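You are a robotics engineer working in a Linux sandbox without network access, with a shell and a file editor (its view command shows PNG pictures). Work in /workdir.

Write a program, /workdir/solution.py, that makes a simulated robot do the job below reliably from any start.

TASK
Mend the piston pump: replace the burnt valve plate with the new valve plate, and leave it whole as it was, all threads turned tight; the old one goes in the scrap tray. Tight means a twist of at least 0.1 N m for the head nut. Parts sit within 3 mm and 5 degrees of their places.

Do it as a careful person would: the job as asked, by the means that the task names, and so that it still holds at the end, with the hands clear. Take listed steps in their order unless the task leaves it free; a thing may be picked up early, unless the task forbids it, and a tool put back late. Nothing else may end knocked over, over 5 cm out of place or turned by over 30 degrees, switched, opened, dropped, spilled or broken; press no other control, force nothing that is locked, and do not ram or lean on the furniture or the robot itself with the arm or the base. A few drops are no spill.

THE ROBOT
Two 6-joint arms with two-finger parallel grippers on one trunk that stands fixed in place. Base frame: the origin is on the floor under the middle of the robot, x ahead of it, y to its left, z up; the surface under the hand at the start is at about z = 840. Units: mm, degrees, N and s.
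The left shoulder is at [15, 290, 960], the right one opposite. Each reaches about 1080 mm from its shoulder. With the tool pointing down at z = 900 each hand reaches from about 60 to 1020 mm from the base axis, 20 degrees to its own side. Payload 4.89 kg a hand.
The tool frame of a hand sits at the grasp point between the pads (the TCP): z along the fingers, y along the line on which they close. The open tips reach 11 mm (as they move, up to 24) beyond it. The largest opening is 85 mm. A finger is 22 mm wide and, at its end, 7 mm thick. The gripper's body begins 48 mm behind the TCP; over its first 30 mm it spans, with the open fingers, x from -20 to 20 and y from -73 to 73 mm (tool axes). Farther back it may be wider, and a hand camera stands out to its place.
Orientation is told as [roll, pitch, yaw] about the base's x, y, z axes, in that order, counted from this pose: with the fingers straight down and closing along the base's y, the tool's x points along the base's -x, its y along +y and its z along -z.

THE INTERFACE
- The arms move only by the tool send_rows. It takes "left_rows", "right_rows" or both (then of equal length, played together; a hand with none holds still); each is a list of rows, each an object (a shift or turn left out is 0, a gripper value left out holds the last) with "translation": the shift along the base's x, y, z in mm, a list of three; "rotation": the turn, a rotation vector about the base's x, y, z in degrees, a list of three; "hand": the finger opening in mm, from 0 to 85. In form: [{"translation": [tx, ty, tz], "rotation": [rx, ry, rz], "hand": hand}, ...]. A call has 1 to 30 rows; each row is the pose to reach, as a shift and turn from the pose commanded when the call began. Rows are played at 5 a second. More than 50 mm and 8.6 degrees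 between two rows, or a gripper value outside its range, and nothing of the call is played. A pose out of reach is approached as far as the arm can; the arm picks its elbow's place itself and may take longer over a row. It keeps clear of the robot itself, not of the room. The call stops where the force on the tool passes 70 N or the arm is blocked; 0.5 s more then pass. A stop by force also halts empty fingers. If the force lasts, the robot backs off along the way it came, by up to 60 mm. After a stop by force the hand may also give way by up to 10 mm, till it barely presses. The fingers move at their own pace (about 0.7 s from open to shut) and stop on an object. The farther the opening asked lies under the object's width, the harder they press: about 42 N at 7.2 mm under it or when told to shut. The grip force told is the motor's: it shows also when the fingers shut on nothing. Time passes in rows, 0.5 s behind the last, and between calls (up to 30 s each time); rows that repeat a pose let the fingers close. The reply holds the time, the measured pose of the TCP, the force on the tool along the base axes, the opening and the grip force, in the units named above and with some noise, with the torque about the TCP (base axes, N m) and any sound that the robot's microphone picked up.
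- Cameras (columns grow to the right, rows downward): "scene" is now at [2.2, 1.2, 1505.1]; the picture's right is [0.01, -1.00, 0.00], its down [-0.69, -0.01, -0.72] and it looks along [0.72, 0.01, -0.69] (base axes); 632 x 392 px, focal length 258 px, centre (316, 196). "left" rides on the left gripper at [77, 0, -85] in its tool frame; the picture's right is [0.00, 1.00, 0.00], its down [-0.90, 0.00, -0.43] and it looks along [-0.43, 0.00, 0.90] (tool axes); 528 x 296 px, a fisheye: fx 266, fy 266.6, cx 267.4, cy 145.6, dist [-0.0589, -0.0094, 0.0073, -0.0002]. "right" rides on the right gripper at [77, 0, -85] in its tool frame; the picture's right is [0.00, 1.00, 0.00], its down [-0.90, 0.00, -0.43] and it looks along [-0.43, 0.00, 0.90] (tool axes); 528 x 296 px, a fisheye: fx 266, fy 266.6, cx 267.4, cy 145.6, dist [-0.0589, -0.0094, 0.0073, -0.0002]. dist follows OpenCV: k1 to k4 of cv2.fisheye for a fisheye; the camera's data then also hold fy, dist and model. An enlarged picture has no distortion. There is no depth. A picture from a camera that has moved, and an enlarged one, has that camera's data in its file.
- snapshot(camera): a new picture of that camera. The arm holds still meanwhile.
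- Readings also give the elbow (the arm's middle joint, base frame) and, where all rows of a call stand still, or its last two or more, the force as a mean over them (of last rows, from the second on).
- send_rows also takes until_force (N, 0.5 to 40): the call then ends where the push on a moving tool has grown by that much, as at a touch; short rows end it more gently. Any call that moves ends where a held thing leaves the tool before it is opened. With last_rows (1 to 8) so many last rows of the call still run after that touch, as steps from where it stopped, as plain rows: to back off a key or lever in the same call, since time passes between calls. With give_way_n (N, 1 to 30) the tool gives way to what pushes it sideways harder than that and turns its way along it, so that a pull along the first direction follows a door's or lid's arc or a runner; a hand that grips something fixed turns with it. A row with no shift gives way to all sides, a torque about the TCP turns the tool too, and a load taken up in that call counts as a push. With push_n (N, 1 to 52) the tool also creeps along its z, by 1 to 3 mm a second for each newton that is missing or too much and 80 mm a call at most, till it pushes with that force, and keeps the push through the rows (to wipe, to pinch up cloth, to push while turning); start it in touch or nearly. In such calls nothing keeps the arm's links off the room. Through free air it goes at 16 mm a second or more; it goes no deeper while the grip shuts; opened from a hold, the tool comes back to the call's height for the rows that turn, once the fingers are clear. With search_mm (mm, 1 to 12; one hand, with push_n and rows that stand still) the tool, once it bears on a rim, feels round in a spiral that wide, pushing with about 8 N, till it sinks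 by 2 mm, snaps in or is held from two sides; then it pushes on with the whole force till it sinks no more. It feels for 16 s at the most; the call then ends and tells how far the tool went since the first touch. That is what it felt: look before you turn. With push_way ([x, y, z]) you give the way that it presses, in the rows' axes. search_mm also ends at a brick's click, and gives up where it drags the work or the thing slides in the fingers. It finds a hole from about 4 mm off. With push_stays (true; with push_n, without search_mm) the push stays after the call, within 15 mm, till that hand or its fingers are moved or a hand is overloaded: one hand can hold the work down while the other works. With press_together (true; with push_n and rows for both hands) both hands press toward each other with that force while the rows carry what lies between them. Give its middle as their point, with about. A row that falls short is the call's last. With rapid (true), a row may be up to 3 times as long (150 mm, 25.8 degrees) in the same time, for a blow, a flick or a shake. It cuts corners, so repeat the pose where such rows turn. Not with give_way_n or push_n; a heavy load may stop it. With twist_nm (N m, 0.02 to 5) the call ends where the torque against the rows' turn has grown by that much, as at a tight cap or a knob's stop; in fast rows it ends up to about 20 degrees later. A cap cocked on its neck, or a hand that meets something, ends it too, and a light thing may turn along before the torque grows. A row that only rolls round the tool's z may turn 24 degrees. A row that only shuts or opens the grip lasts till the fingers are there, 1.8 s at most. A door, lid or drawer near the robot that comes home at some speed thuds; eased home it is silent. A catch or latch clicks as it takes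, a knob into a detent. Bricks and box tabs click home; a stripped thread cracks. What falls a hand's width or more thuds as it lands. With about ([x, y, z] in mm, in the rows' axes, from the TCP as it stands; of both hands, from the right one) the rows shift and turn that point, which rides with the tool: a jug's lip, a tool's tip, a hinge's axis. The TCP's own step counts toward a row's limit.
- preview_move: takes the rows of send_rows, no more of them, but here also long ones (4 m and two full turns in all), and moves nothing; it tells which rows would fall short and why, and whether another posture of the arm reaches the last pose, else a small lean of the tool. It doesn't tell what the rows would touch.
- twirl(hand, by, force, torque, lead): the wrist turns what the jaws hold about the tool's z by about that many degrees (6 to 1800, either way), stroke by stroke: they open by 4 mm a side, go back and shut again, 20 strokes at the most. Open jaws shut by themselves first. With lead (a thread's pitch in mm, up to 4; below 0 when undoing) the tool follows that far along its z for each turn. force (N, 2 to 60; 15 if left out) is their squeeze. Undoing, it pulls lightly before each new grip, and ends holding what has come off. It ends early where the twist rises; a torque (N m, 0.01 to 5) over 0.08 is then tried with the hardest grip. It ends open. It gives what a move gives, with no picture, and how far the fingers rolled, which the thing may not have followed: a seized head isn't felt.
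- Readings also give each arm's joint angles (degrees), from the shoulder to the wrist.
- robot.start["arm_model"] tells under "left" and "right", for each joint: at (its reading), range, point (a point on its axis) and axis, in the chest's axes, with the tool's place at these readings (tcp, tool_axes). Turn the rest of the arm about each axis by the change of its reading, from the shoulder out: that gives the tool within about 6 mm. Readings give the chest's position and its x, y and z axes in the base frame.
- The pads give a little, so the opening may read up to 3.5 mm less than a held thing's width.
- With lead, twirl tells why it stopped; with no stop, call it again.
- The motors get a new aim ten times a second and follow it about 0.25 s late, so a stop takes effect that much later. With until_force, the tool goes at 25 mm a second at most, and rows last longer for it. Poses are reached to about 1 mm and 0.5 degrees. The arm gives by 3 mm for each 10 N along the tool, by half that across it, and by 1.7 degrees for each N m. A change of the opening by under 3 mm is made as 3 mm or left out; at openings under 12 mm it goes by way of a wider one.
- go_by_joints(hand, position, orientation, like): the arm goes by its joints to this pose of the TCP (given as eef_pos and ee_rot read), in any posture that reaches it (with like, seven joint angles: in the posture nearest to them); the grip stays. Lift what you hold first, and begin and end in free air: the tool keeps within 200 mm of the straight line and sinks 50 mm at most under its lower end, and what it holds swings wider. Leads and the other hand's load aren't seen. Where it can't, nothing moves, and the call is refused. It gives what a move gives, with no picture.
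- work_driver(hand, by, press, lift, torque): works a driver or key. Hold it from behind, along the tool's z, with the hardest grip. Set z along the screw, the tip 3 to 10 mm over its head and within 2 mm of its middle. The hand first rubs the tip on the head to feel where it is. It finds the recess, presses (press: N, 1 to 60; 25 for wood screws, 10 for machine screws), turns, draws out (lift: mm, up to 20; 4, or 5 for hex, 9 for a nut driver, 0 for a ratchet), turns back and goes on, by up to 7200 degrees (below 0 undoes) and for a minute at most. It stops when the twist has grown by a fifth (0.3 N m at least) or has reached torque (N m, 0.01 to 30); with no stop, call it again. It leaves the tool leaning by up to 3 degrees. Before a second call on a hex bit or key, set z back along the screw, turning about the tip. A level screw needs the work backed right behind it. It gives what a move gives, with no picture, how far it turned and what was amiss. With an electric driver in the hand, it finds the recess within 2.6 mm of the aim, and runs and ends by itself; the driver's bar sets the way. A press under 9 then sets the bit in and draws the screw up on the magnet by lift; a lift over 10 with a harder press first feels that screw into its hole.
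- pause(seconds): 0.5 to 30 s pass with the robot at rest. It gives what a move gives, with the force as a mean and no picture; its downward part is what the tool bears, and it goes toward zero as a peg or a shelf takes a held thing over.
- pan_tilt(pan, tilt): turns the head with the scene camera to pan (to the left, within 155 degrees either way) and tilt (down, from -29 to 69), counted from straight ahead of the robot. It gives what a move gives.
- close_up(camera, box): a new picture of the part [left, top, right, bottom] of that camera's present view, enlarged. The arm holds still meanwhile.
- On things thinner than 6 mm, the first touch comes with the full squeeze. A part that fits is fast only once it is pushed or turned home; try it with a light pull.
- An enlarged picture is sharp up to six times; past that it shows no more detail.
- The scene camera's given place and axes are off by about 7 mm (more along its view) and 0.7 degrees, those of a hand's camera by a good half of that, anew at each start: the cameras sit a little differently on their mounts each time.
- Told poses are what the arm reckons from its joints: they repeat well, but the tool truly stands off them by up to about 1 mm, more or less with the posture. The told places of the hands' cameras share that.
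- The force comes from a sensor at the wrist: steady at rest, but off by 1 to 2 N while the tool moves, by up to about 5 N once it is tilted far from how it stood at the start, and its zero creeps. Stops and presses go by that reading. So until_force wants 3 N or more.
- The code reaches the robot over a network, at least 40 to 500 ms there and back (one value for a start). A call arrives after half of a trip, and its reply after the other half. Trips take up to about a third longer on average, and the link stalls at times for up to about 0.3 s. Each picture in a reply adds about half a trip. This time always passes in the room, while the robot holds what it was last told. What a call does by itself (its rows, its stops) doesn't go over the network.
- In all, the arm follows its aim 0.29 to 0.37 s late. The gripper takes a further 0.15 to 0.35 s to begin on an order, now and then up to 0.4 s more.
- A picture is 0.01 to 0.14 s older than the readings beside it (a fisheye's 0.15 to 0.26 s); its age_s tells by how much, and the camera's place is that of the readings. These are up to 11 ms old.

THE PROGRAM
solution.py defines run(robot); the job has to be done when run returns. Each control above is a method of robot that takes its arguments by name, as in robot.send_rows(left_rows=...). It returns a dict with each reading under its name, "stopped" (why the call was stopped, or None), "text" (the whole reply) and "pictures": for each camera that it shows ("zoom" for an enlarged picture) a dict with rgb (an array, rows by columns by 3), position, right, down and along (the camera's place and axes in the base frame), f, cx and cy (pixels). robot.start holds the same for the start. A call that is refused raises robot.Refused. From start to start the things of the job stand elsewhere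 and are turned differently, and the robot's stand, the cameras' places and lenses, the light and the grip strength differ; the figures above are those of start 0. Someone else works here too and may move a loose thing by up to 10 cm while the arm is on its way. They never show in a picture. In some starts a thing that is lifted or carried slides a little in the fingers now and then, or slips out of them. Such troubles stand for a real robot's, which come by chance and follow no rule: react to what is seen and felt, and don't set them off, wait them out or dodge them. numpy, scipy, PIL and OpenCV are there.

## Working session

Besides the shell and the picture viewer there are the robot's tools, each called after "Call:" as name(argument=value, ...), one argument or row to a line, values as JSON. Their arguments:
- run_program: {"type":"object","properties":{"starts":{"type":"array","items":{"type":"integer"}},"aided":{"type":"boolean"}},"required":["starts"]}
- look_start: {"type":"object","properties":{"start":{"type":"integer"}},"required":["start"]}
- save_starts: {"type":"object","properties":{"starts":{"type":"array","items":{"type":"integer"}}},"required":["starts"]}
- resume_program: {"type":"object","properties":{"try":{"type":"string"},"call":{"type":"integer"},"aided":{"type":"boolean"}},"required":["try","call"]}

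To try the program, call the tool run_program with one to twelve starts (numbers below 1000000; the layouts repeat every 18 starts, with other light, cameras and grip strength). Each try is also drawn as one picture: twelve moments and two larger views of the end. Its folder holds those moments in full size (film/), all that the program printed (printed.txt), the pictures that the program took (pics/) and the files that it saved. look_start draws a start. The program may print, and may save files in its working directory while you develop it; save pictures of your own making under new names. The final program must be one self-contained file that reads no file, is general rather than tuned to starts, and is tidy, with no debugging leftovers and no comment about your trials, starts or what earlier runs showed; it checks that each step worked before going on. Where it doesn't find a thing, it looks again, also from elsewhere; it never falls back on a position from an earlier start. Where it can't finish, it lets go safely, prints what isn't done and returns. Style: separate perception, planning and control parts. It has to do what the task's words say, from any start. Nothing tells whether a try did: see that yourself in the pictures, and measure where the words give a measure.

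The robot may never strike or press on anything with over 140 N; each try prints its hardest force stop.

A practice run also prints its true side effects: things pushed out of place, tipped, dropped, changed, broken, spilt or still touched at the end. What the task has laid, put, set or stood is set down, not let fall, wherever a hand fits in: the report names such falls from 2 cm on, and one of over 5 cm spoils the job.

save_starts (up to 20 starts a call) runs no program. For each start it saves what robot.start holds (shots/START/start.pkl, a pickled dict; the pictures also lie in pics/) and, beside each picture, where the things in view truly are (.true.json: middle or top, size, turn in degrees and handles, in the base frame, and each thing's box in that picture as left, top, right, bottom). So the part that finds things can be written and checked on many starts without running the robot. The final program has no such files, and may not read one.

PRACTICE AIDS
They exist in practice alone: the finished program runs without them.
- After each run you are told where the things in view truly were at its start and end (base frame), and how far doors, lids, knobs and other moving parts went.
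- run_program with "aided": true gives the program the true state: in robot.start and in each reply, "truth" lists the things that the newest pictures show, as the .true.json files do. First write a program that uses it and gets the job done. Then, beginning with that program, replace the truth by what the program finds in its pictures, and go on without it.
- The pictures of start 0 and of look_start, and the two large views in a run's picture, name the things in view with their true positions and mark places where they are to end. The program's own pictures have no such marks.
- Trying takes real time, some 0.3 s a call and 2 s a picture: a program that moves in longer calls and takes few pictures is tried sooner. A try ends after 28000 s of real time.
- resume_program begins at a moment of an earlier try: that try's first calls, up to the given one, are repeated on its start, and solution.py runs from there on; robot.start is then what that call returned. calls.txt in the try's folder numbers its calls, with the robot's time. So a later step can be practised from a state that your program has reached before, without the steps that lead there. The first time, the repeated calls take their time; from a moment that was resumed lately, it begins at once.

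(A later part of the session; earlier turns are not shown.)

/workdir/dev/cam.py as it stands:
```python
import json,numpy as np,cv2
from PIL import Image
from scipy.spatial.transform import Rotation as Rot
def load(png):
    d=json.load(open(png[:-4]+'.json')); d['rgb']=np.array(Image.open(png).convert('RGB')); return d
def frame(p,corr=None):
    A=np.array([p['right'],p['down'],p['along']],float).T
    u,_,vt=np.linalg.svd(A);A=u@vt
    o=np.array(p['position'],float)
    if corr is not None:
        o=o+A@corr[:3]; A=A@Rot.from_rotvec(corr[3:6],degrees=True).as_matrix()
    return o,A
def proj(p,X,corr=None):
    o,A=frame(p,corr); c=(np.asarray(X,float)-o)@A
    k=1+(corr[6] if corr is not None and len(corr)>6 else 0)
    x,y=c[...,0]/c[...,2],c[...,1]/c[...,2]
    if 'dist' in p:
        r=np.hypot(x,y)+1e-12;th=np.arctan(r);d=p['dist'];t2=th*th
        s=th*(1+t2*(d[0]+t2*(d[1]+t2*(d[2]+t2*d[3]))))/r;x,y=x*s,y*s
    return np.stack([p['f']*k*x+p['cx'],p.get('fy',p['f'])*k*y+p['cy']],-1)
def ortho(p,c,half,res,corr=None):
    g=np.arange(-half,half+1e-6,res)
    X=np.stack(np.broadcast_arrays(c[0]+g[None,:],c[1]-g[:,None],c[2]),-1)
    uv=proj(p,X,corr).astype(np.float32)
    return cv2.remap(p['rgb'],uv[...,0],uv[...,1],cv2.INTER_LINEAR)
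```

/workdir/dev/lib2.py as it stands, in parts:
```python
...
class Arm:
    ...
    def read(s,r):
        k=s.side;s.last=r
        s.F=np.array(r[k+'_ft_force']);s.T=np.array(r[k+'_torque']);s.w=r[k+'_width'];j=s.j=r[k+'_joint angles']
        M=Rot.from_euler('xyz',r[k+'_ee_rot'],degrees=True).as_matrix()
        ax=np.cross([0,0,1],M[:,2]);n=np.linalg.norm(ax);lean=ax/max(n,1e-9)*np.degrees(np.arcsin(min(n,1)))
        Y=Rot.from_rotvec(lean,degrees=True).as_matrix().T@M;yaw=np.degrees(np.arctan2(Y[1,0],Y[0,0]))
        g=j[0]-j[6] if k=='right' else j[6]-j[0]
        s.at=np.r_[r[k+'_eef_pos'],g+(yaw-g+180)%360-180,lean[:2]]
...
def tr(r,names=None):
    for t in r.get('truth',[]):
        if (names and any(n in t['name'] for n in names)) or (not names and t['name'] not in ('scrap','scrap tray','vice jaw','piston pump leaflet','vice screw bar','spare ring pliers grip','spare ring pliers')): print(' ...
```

View /workdir/pics/a.png

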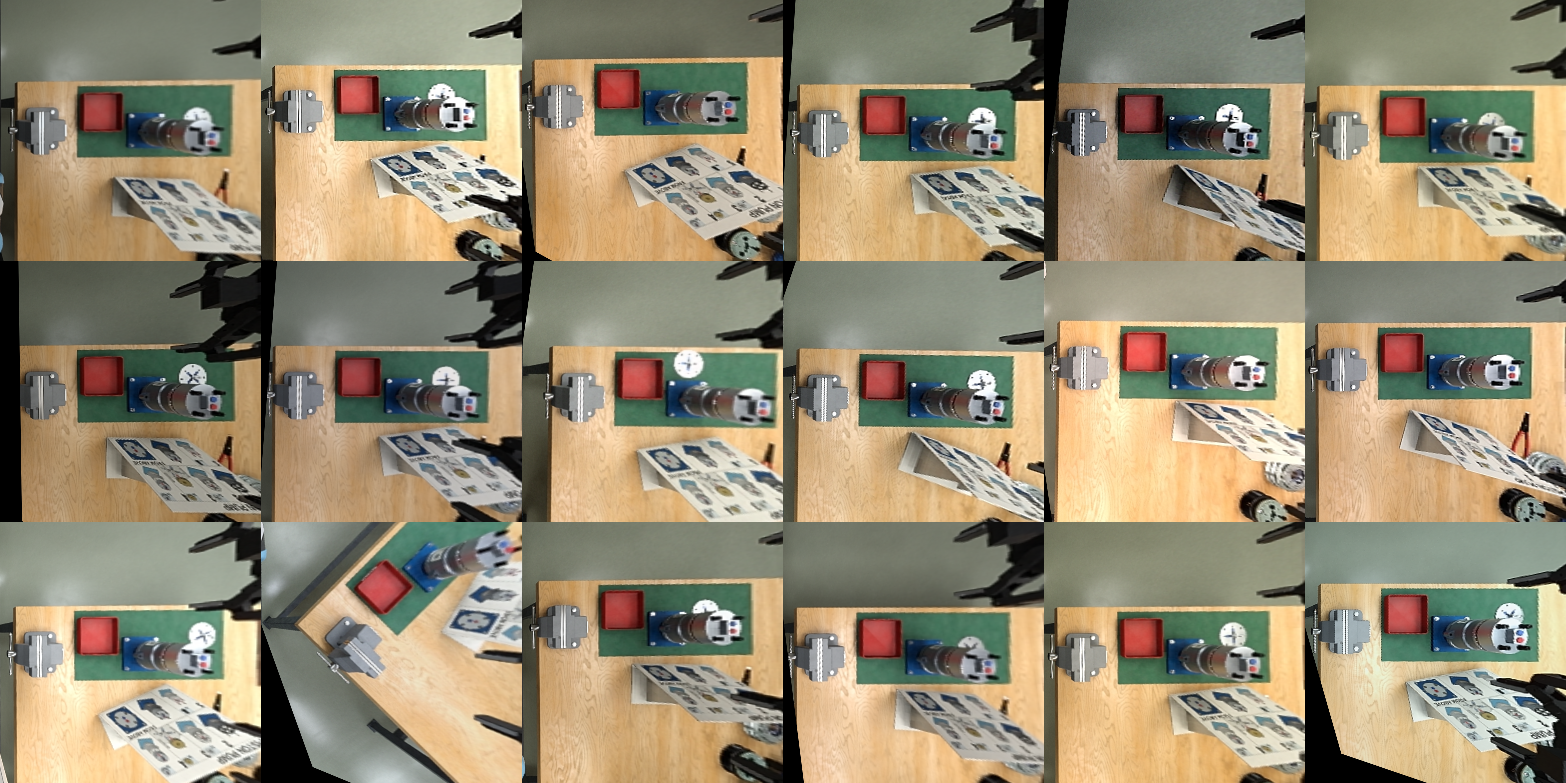

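```bash
mkdir -p /workdir/src; cd /workdir/src; cat > a_model.py <<'E'
"""Replace the burnt valve plate of the piston pump.

One arm undoes the four head nuts, lays head and oil baffle aside, puts the burnt plate in
the scrap tray, fits the new plate and builds the pump up again.

The file has five parts: the model, perception, planning, control and the job itself.
Units are mm, degrees, N and N m. A pose is [x, y, z, yaw, lean about x, lean about y].
"""
from dataclasses import dataclass

import cv2
import numpy as np
from scipy.optimize import least_squares, minimize
from scipy.spatial.transform import Rotation

# ======================================================================================
# Model: the shapes of robot and parts
# ======================================================================================

BENCH = 840.0           # rough height of the bench, refined by touch
MAT = 2.0               # thickness of the mat
TIP = 24.8              # reach of the nearly shut fingertips beyond the TCP
OPEN = 85.0
YAW_RANGE = 168.0       # usable roll of the hand to either side of the arm's azimuth

# Heights on the pump, above the bench.
PLATE_SEAT, HEAD_SEAT, BAFFLE_SEAT, NUT_SEAT = 128.0, 132.0, 147.0, 166.0
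PIN_TOP, STUD_TOP, PUMP_TOP = 159.0, 175.0, 192.0
PUMP_RADIUS = 62.0
BASE_SIDE = TRAY_SIDE = 150.0
TRAY_FLOOR, TRAY_RIM = 6.0, 30.0

STUD_CIRCLE = 44.0
STUD_ANGLES = (40.0, 230.0, 140.0, 310.0)       # crosswise; uneven, so parts fit one way only
PITCH = 1.25
CAP_OFFSET = 10.5                               # red cap at -y, blue cap at +y of the head


class Trouble(Exception):
    """A step did not work."""


class Slipped(Trouble):
    """The held part has left the fingers."""


def heading(angle):
    angle = np.radians(angle)
    return np.stack([np.cos(angle), np.sin(angle)], -1)


def bearing(vector):
    return np.degrees(np.arctan2(vector[1], vector[0]))


def turned(xy, angle):
    xy = np.asarray(xy, float)
    return xy[..., :1] * heading(angle) + xy[..., 1:2] * heading(angle + 90)


def wrap(angle, period=360.0):
    return (angle + period / 2) % period - period / 2


def distance(a, b):
    return np.linalg.norm(np.asarray(a, float)[..., :2] - np.asarray(b, float)[..., :2], axis=-1)


def pose(xy, z, yaw, lean=(0.0, 0.0)):
    return np.array([xy[0], xy[1], z, yaw, *lean], float)


def shifted(start, xy=(0.0, 0.0), z=0.0, yaw=0.0):
    return start + pose(xy, z, yaw)


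def at_height(start, z):
    return shifted(start, z=z - start[2])


def tool_axes(where):
    """The tool's x, y and z in the base frame, as columns."""
    lean = Rotation.from_rotvec([where[4], where[5], 0], degrees=True)
    roll = Rotation.from_euler("z", where[3], degrees=True)
    return (lean * roll).as_matrix() * [-1, 1, -1]


@dataclass(frozen=True)
class Kind:
    """A sort of part. Heights count from its foot."""
    height: float
    radius: float
    seat: float             # height of its foot on the pump, above the bench
    hold: float             # height of the TCP while it is held
    width: float            # finger opening while it is held
    opening: float          # finger opening on the way to it
    grip_yaw: float         # yaw of the hand against the part's own angle ...
    grip_step: float        # ... and the step in which that grip repeats
    room: float             # radius to keep free round it on the bench
    circles: tuple = ()     # round edges seen from above as (x, y, z, radius), the rim first


HOLES = tuple((*STUD_CIRCLE * heading(a), 4.0, 4.6) for a in STUD_ANGLES)
PORTS = tuple((*36.0 * heading(a), 4.0, 3.2) for a in (0, 90, 180, 270))
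PLATE = Kind(height=31, radius=53, seat=PLATE_SEAT, hold=33, width=16.7, opening=30,
             grip_yaw=0, grip_step=180, room=65, circles=((0, 0, 4.0, 53.0), *HOLES, *PORTS))
HEAD = Kind(height=56, radius=53, seat=HEAD_SEAT, hold=61, width=25.8, opening=42,
            grip_yaw=90, grip_step=180, room=80,
            circles=((0, 0, 34.0, 53.0), (0, -CAP_OFFSET, 56.0, 8.5), (0, CAP_OFFSET, 56.0, 8.5)))
BAFFLE = Kind(height=11, radius=22, seat=BAFFLE_SEAT, hold=24, width=42.2, opening=54,
              grip_yaw=0, grip_step=180, room=42, circles=((0, 0, 6.0, 21.6),))
NUT = Kind(height=18, radius=8.5, seat=NUT_SEAT, hold=33, width=12.9, opening=26,
           grip_yaw=0, grip_step=60, room=24)


@dataclass(eq=False)
class Part:
    """One part and where it was last seen or put."""
    name: str
    kind: Kind
    xy: np.ndarray
    foot: float
    angle: float
    on_pump: bool = False


E
cat > b_perception.py <<'E'
# ======================================================================================
# Perception: from pictures to places
# ======================================================================================

NO_FIX = np.zeros(7)


class View:
    """A picture with its camera. `fix` corrects the mount: shift, turn and focal length."""

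    def __init__(self, picture, fix=NO_FIX):
        self.picture = picture
        left, _, right = np.linalg.svd(np.array([picture[k] for k in ("right", "down", "along")]).T)
        axes = left @ right
        self.origin = np.asarray(picture["position"], float) + axes @ fix[:3]
        self.axes = axes @ Rotation.from_rotvec(fix[3:6], degrees=True).as_matrix()
        self.focal = (1 + fix[6]) * np.array([picture["f"], picture.get("fy", picture["f"])])
        self.centre = np.array([picture["cx"], picture["cy"]])

    def project(self, points):
        local = (np.asarray(points, float) - self.origin) @ self.axes
        flat = local[..., :2] / np.maximum(local[..., 2:], 1.0)
        if "dist" in self.picture:
            spread = np.linalg.norm(flat, axis=-1, keepdims=True) + 1e-12
            angle = np.arctan(spread)
            flat = flat / spread * angle * np.polyval([*self.picture["dist"][::-1], 1], angle ** 2)
        return flat * self.focal + self.centre

    def on_plane(self, pixels, z):
        """Where the rays of an undistorted picture meet the level z."""
        rays = np.c_[(pixels - self.centre) / self.focal, np.ones(len(pixels))] @ self.axes.T
        return self.origin[:2] + rays[:, :2] * ((z - self.origin[2]) / rays[:, 2:])

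    def colours(self, xy, z):
        """The colours seen at a 2-D array of points on the level z."""
        pixels = self.project(np.dstack([xy, np.full(xy.shape[:2], z)])).astype(np.float32)
        rgb = np.asarray(self.picture["rgb"], np.float32)
        return cv2.remap(rgb, pixels[..., 0], pixels[..., 1], cv2.INTER_LINEAR)


class Chart:
    """A square of the level z as if seen from straight above; columns are x, rows are y."""

    def __init__(self, view, centre, half, z, cell):
        steps = np.arange(-half, half + cell / 2, cell)
        self.cell = cell
        self.xy = np.dstack(np.meshgrid(centre[0] + steps, centre[1] + steps))
        self.rgb = view.colours(self.xy, z)

    def sample(self, layer, xy):
        cells = ((xy - self.xy[0, 0]) / self.cell).reshape(1, -1, 2).astype(np.float32)
        found = cv2.remap(layer.astype(np.float32), cells[..., 0], cells[..., 1], cv2.INTER_LINEAR)
        return found.reshape(xy.shape[:-1])

    def tinted(self, tint):
        """Mask of the cells that have one of the bench's colours, in light or shade."""
        red, green, blue = cv2.split(cv2.GaussianBlur(self.rgb, (0, 0), 0.8) + 3)
        if tint == "green":
            return (green > 1.3 * red) & (green > 1.07 * blue)
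        if tint == "red":
            return (red > 1.7 * green) & (red > 1.7 * blue)
        if tint == "blue":
            return (blue > 1.7 * red) & (blue > 1.2 * green)
        return (red > 1.22 * blue) & (green > 1.1 * blue) & (red > 0.98 * green) & (red < 1.6 * green)

    def blobs(self, mask):
        """The connected pieces of a mask, the largest first."""
        count, labels, stats, _ = cv2.connectedComponentsWithStats(mask.astype(np.uint8))
        order = sorted(range(1, count), key=lambda i: -stats[i, cv2.CC_STAT_AREA])
        return [labels == i for i in order[:40]]

    def room(self, mask):
        """For each cell, the distance to the nearest cell outside the mask."""
        return self.cell * cv2.distanceTransform(mask.astype(np.uint8), cv2.DIST_L2, 5)

    def roundness(self, radius):
        """For each cell, how much of a circle round it is lined by edges (up to 1)."""
        smooth = cv2.GaussianBlur(np.log(self.rgb + 25), (0, 0), 1.2)
        along_x = cv2.Sobel(smooth, cv2.CV_32F, 1, 0) / 8
        along_y = cv2.Sobel(smooth, cv2.CV_32F, 0, 1) / 8
        strength = (along_x ** 2 + along_y ** 2).sum(2) + 0.04 ** 2
        doubled = (along_x ** 2 - along_y ** 2).sum(2), 2 * (along_x * along_y).sum(2)
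        size = int(radius / self.cell) + 3
        rows, columns = np.mgrid[-size:size + 1, -size:size + 1]
        ring = np.exp(-(np.hypot(rows, columns) - radius / self.cell) ** 2)
        ring, twice = ring / ring.sum(), 2 * np.arctan2(rows, columns)
        return sum(cv2.filter2D(layer / strength, -1, ring * wave(twice), borderType=cv2.BORDER_CONSTANT)
                   for layer, wave in zip(doubled, (np.cos, np.sin)))


def in_square(xy, centre, angle, side):
    return np.abs(turned(xy - centre, -angle)).max(-1) < side / 2


def find_pump(view):
    """Rough place of the pump in a scene picture: the blue base on the green mat."""
    chart = Chart(view, (700, 0), 900, BENCH + MAT, 4.0)
    green = chart.tinted("green")
    pieces = chart.blobs(cv2.dilate(green.astype(np.uint8), np.ones((5, 5))))
    if not pieces:
        return None
    outline = cv2.convexHull(chart.xy[pieces[0] & green].astype(np.float32))
    middle, size, angle = cv2.minAreaRect(outline)
    on_mat = (np.abs(turned(chart.xy - middle, -angle)) < np.array(size) / 2).all(-1)
    blue = chart.tinted("blue") & on_mat
    if min(size) < BASE_SIDE or blue.sum() * chart.cell ** 2 < 0.08 * BASE_SIDE ** 2:
        return None
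    steps = chart.cell * np.arange(-30, 31)
    square = in_square(np.dstack(np.meshgrid(steps, steps)), 0, angle, BASE_SIDE)
    fit = cv2.filter2D(blue.astype(np.float32) - green, -1, square.astype(np.float32))
    return chart.xy.reshape(-1, 2)[fit.argmax()]


def find_tray(view, near, within):
    """Middle and angle of the red tray, and whether all of it is in view."""
    chart = Chart(view, near, within + TRAY_SIDE, BENCH + TRAY_RIM - 8, 3.0)
    for piece in chart.blobs(chart.tinted("red"))[:1]:
        if piece.sum() * chart.cell ** 2 > 0.1 * TRAY_SIDE ** 2:
            middle, size, angle = cv2.minAreaRect(chart.xy[piece].astype(np.float32))
            return np.array(middle), angle, bool(np.abs(np.array(size) - TRAY_SIDE).max() < 16)
    return None


def bare_bench(view, near):
    """A chart of the bench with the masks of bare mat and of bare mat or wood."""
    chart = Chart(view, near, 640, BENCH, 5.0)
    mat = chart.tinted("green")
    bare = cv2.morphologyEx((mat | chart.tinted("wood")).astype(np.uint8), cv2.MORPH_CLOSE, np.ones((4, 4)))
    return chart, mat, bare > 0


def find_discs(view, kind, near, foot, within, count=1):
    """The likeliest middles of a round part near a place."""
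    _, _, z, radius = kind.circles[0]
    chart = Chart(view, near, within + radius + 8, foot + z, 1.0 if within < 60 else 1.5)
    score = chart.roundness(radius) * (distance(chart.xy, near) <= within)
    found = []
    while len(found) < count and score.max() > 0.22:
        found.append(chart.xy.reshape(-1, 2)[score.argmax()])
        score = score * (distance(chart.xy, found[-1]) > radius)
    return found


def head_angle(view, xy, foot):
    """The head's angle, from its red and blue caps."""
    chart = Chart(view, xy, 30, foot + HEAD.height, 0.5)
    red, _, blue = cv2.split(chart.rgb + 10)
    redness = cv2.blur((red - blue) / (red + blue), (15, 15))
    angles = np.arange(360.0)
    arms = CAP_OFFSET * heading(angles + 90)
    score = np.minimum(chart.sample(redness, xy - arms), -chart.sample(redness, xy + arms))
    if score.max() < 0.06:
        return None
    return bearing(heading(angles[score > 0.7 * score.max()]).sum(0))


def plate_angle(view, xy, foot):
    """A valve plate's angle, from the uneven ring of its holes."""
    _, _, z, radius = HOLES[0]
    chart = Chart(view, xy, 56, foot + z, 0.5)
    holes = cv2.dilate(chart.roundness(radius), np.ones((3, 3)))
    angles = np.arange(0.0, 360.0, 0.5)
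    score = np.mean([chart.sample(holes, xy + STUD_CIRCLE * heading(angles + a)) for a in STUD_ANGLES], 0)
    best = angles[score.argmax()]
    rival = score[np.abs(wrap(angles - best)) > 20].max()
    return best if score.max() > max(0.3, rival + 0.06) else None


def edge_pixels(view, kind, foot, place, span):
    """For each circle of a part at place (x, y, angle): the pixels of the edges near it."""
    found = []
    for x, y, z, radius in kind.circles:
        reach = min(span, radius / 2)
        offsets = np.arange(-reach - 0.4, reach + 0.45, 0.1)
        spokes = heading(np.linspace(0, 360, 90 if radius > 20 else 24, endpoint=False))
        xy = place[:2] + turned((x, y), place[2]) + spokes[:, None] * (radius + offsets)[:, None]
        colours = cv2.GaussianBlur(view.colours(xy, foot + z), (9, 1), 2.0)
        change = np.linalg.norm(colours[:, 8:] - colours[:, :-8], axis=2)
        edges = xy[np.arange(len(xy)), change.argmax(1) + 4][change.max(1) > 10]
        found.append(view.project(np.c_[edges, np.full(len(edges), foot + z)]))
    return found


def edge_errors(view, kind, foot, place, pixels):
    """How far each edge lies from its circle, circle by circle."""
    return [distance(view.on_plane(edges, foot + z), place[:2] + turned((x, y), place[2])) - radius
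            for (x, y, z, radius), edges in zip(kind.circles, pixels)]


def measure_disc(view, kind, near, foot, within, angle=0.0, slack=0.6):
    """Place (x, y, angle) of a head, plate or baffle in an enlarged picture, or None."""
    for xy in find_discs(view, kind, near, foot, within):
        if kind is not BAFFLE:
            angle = (head_angle if kind is HEAD else plate_angle)(view, xy, foot)
            if angle is None:
                return None
        place = np.r_[xy, angle]
        for span in (2.5 + slack, 0.9 + slack):
            pixels = edge_pixels(view, kind, foot, place, span)
            if len(pixels[0]) < 30:
                return None
            place = least_squares(lambda p: np.concatenate(edge_errors(view, kind, foot, p, pixels)),
                                  place, loss="cauchy", f_scale=slack / 2).x
        if (np.abs(edge_errors(view, kind, foot, place, pixels)[0]) < slack).sum() >= 36:
            return place
    return None


def calibrate(pictures, places, foot):
    """The hand camera's mount and the head's place, from views all round the head.

    Returns the fix, the place and the median error of the edges.
    """
    place = np.r_[np.mean(places, 0)[:2], bearing(heading(np.array(places)[:, 2]).sum(0))]
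    fix = NO_FIX

    def errors(values):
        rows = [edge_errors(View(picture, values[:7]), HEAD, foot, values[7:], edges)
                for picture, edges in zip(pictures, pixels)]
        return np.concatenate([*(part for row in rows for part in row), values[:7] / ([10] * 3 + [1] * 3 + [0.002])])

    for span in (4.0, 2.0, 1.0):
        pixels = [edge_pixels(View(picture, fix), HEAD, foot, own, span) for picture, own in zip(pictures, places)]
        solved = least_squares(errors, np.r_[fix, place], loss="cauchy", f_scale=span / 6)
        fix, place = solved.x[:7], solved.x[7:]
        places = [place] * len(pictures)
    return fix, place, np.median(np.abs(solved.fun))


def blackness(chart):
    """For each cell, from 1 where it is black to -1 where it is as bright as the bench."""
    level = chart.rgb.max(2)
    return np.clip((0.45 - level / np.median(level[level > 0])) / 0.12, -1, 1)


def find_nuts(view, near, foot, within):
    """Rough places of the nut-sized black spots near a place, the nearest first."""
    chart = Chart(view, near, within + 30, foot + NUT.height / 2, 1.0)
    level = chart.rgb.max(2)
    ground = cv2.morphologyEx(cv2.blur(level, (3, 3)), cv2.MORPH_CLOSE, np.ones((35, 35)))
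    black = cv2.morphologyEx((level < 0.45 * ground).astype(np.uint8), cv2.MORPH_OPEN, np.ones((5, 5)))
    spots = [chart.xy[piece] for piece in chart.blobs(black) if 130 < piece.sum() < 620]
    places = [spot.mean(0) for spot in spots if distance(spot, spot.mean(0)).max() < 20]
    return sorted((xy for xy in places if distance(xy, near) <= within), key=lambda xy: distance(xy, near))


def nut_solids(angle):
    """Corners of the flange and of the hexagon of an upright nut, from the middle of its foot."""
    flange = NUT.radius * heading(np.arange(0, 360, 15))
    hexagon = 7.5 * heading(angle + np.arange(0, 360, 60))
    return [np.vstack([np.c_[ring, np.full(len(ring), z)] for z in levels])
            for ring, levels in ((flange, (0, 2.5)), (hexagon, (2.5, NUT.height)))]


def measure_nut(view, near, foot):
    """Place (x, y, angle) of an upright nut from its outline, or None."""
    chart = Chart(view, near, 26, foot, 0.2)
    black = blackness(chart)

    def outline(place):
        drawn = np.zeros(black.shape, np.uint8)
        for corners in nut_solids(place[2]):
            rays = corners + [*place[:2], foot] - view.origin
            xy = view.origin[:2] + rays[:, :2] * (foot - view.origin[2]) / rays[:, 2:]
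            cells = np.round(16 * (xy - chart.xy[0, 0]) / chart.cell).astype(np.int32)
            cv2.fillConvexPoly(drawn, cv2.convexHull(cells), 255, cv2.LINE_AA, 4)
        return drawn / 255

    def refine(start):
        simplex = start + np.vstack([np.zeros(3), np.diag([1.5, 1.5, 12])])
        return minimize(lambda place: -(outline(place) * black).sum(), start, method="Nelder-Mead",
                        options={"initial_simplex": simplex, "xatol": 0.05, "fatol": 5})

    place = min((refine(np.r_[near, angle]) for angle in (0, 20, 40)), key=lambda result: result.fun).x
    inside = outline(place) > 0.5
    dark = (black > 0) & (chart.room(~inside) < 4)
    return place if (inside & dark).sum() > 0.8 * (inside | dark).sum() else None


E
cd /workdir; cat > dev/t4.py <<'E'
import sys;sys.path.insert(0,'dev')
from cam import load
from PIL import Image
exec(open('src/a_model.py').read()+open('src/b_perception.py').read())
import time
ims=[]
for s in range(18):
    p=load(f'shots/{s}/pics/000_scene.png');v=View(p)
    if s==13: C=np.array([795,230]);a=45
    else: C=np.array([725,0 if s in (1,2,10,11,14,17) else -100]);a=0
    if s==8: C[0]=775
    t=time.time()
    c=find_pump(v);tr=find_tray(v,c,300)
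    print(s,c-C,np.round(tr[0]-C-turned((-183,75),a)),round(wrap(tr[1]-a,90),1),tr[2],round(time.time()-t,2))
    ch,mat,bare=bare_bench(v,c)
    im=ch.rgb.copy();im[~bare]=im[~bare]*0.3+[100,0,100];ims.append(im[::-1].astype(np.uint8))
Image.fromarray(np.vstack([np.hstack(ims[i:i+6]) for i in (0,6,12)])).save('pics/a.png')
E
python3 dev/t4.py
```

```text
0 [11. 20.] [ 5. 18.] 0.0 False 0.11
1 [ -5. -12.] [-14. -15.] 0.0 True 0.05
2 [-9. 12.] [-15.   8.] 0.0 False 0.04
3 [11.  4.] [4. 6.] 0.0 True 0.04
4 [-5.  8.] [-10.  11.] 0.0 False 0.04
5 [3. 0.] [-8. -0.] 0.0 True 0.04
6 [31.  8.] [6. 7.] 1.4 False 0.04
7 [-1.  4.] [-7.  2.] 0.0 False 0.04Traceback (most recent call last):
  File "/workdir/dev/t4.py", line 13, in <module>
    c=find_pump(v);tr=find_tray(v,c,300)
                      ~~~~~~~~~^^^^^^^^^
  File "<string>", line 242, in find_tray
  File "<string>", line 173, in __init__
TypeError: 'NoneType' object is not subscriptable
```

View /workdir/pics/a.png

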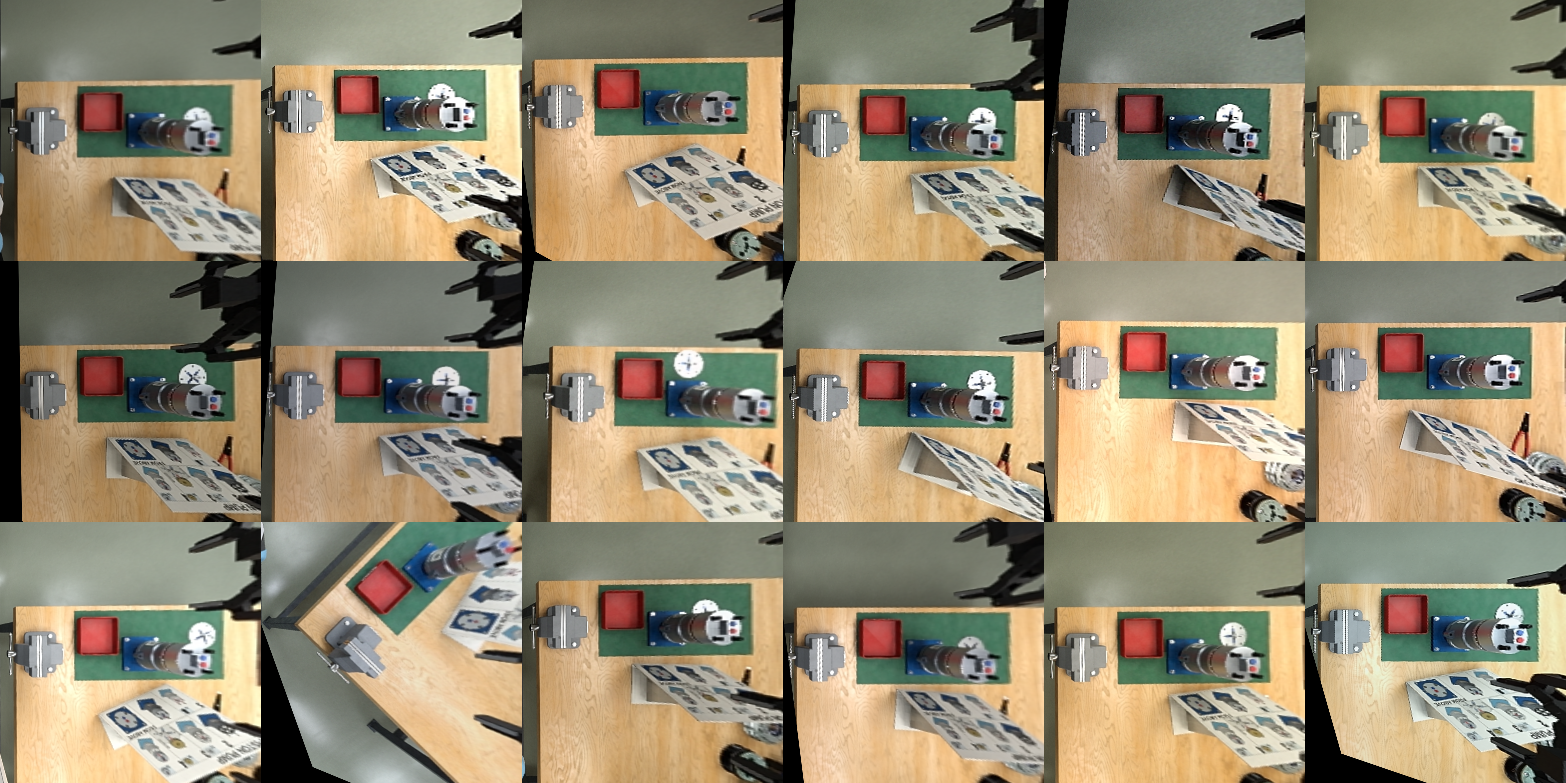

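```bash
cd /workdir; python3 - <<'E'
import re
s=open('src/b_perception.py').read()
a=s.index('def find_pump');b=s.index('def find_tray')
s=s[:a]+'''def find_pump(view):
    """Rough place of the pump in a scene picture: the square blue base on the green mat."""
    chart = Chart(view, (700, 0), 900, BENCH + 8, 5.0)
    blue, green = (chart.tinted(tint).astype(np.float32) for tint in ("blue", "green"))
    steps = chart.cell * np.arange(-32, 33)
    window = np.dstack(np.meshgrid(steps, steps))

    def share(layer, area):
        return cv2.filter2D(layer, -1, area / area.sum(), borderType=cv2.BORDER_CONSTANT)

    score = np.zeros(blue.shape)
    for angle in range(0, 90, 9):
        base = in_square(window, 0, angle, BASE_SIDE)
        margin = in_square(window, 0, angle, BASE_SIDE + 50) & ~base
        score = np.maximum(score, np.minimum(share(blue - green, base), share(green - blue, margin)))
    if score.max() < 0.08:
        return None
    best = chart.xy.reshape(-1, 2)[score.argmax()]
    return chart.xy[(score > 0.85 * score.max()) & (distance(chart.xy, best) < 60)].mean(0)


'''+s[b:]
s=s.replace("return (blue > 1.7 * red) & (blue > 1.2 * green)","return (blue > 1.6 * red) & (blue > 1.15 * green)")
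open('src/b_perception.py','w').write(s)
E
python3 dev/t4.py
```

```text
0 [ 0.55555556 22.5       ] [ 4. 18.] 0.0 False 0.18
1 [-15.         -14.33333333] [-15. -14.] 0.0 True 0.17
2 [-19.64285714  11.07142857] [-15.   8.] 0.0 True 0.17
3 [-0.29411765  7.35294118] [1. 6.] 0.0 True 0.18
4 [-15.3125  11.875 ] [-9. 10.] 0.0 False 0.18
5 [-3.88888889  0.        ] [-7. -0.] 0.0 True 0.18
6 [3.33333333 8.        ] [5. 7.] 1.4 False 0.17
7 [-14.44444444   2.5       ] [-8.  2.] 0.0 False 0.17
8 [ 19.56521739 -10.2173913 ] [18. -4.] 0.0 False 0.17
9 [ -4.44444444 -12.5       ] [  0. -11.] -1.7 False 0.17
10 [-2.14285714 -2.5       ] [-1.  0.] 0.0 True 0.17
11 [-17.14285714  -2.5       ] [-13.  -3.] 0.0 True 0.16
12 [-18.66666667  15.        ] [-10.  10.] 0.0 True 0.16
13 [18.92857143 27.14285714] [15. 22.] 0.0 False 0.17
14 [-1.25 15.  ] [ 0. 14.] 0.0 True 0.18
15 [-15.29411765   2.35294118] [-12.   1.] 0.0 False 0.17
16 [-11.25   5.  ] [-10.   3.] 0.0 False 0.18
17 [ 0. -5.] [ 1. -4.] 0.0 True 0.17
```

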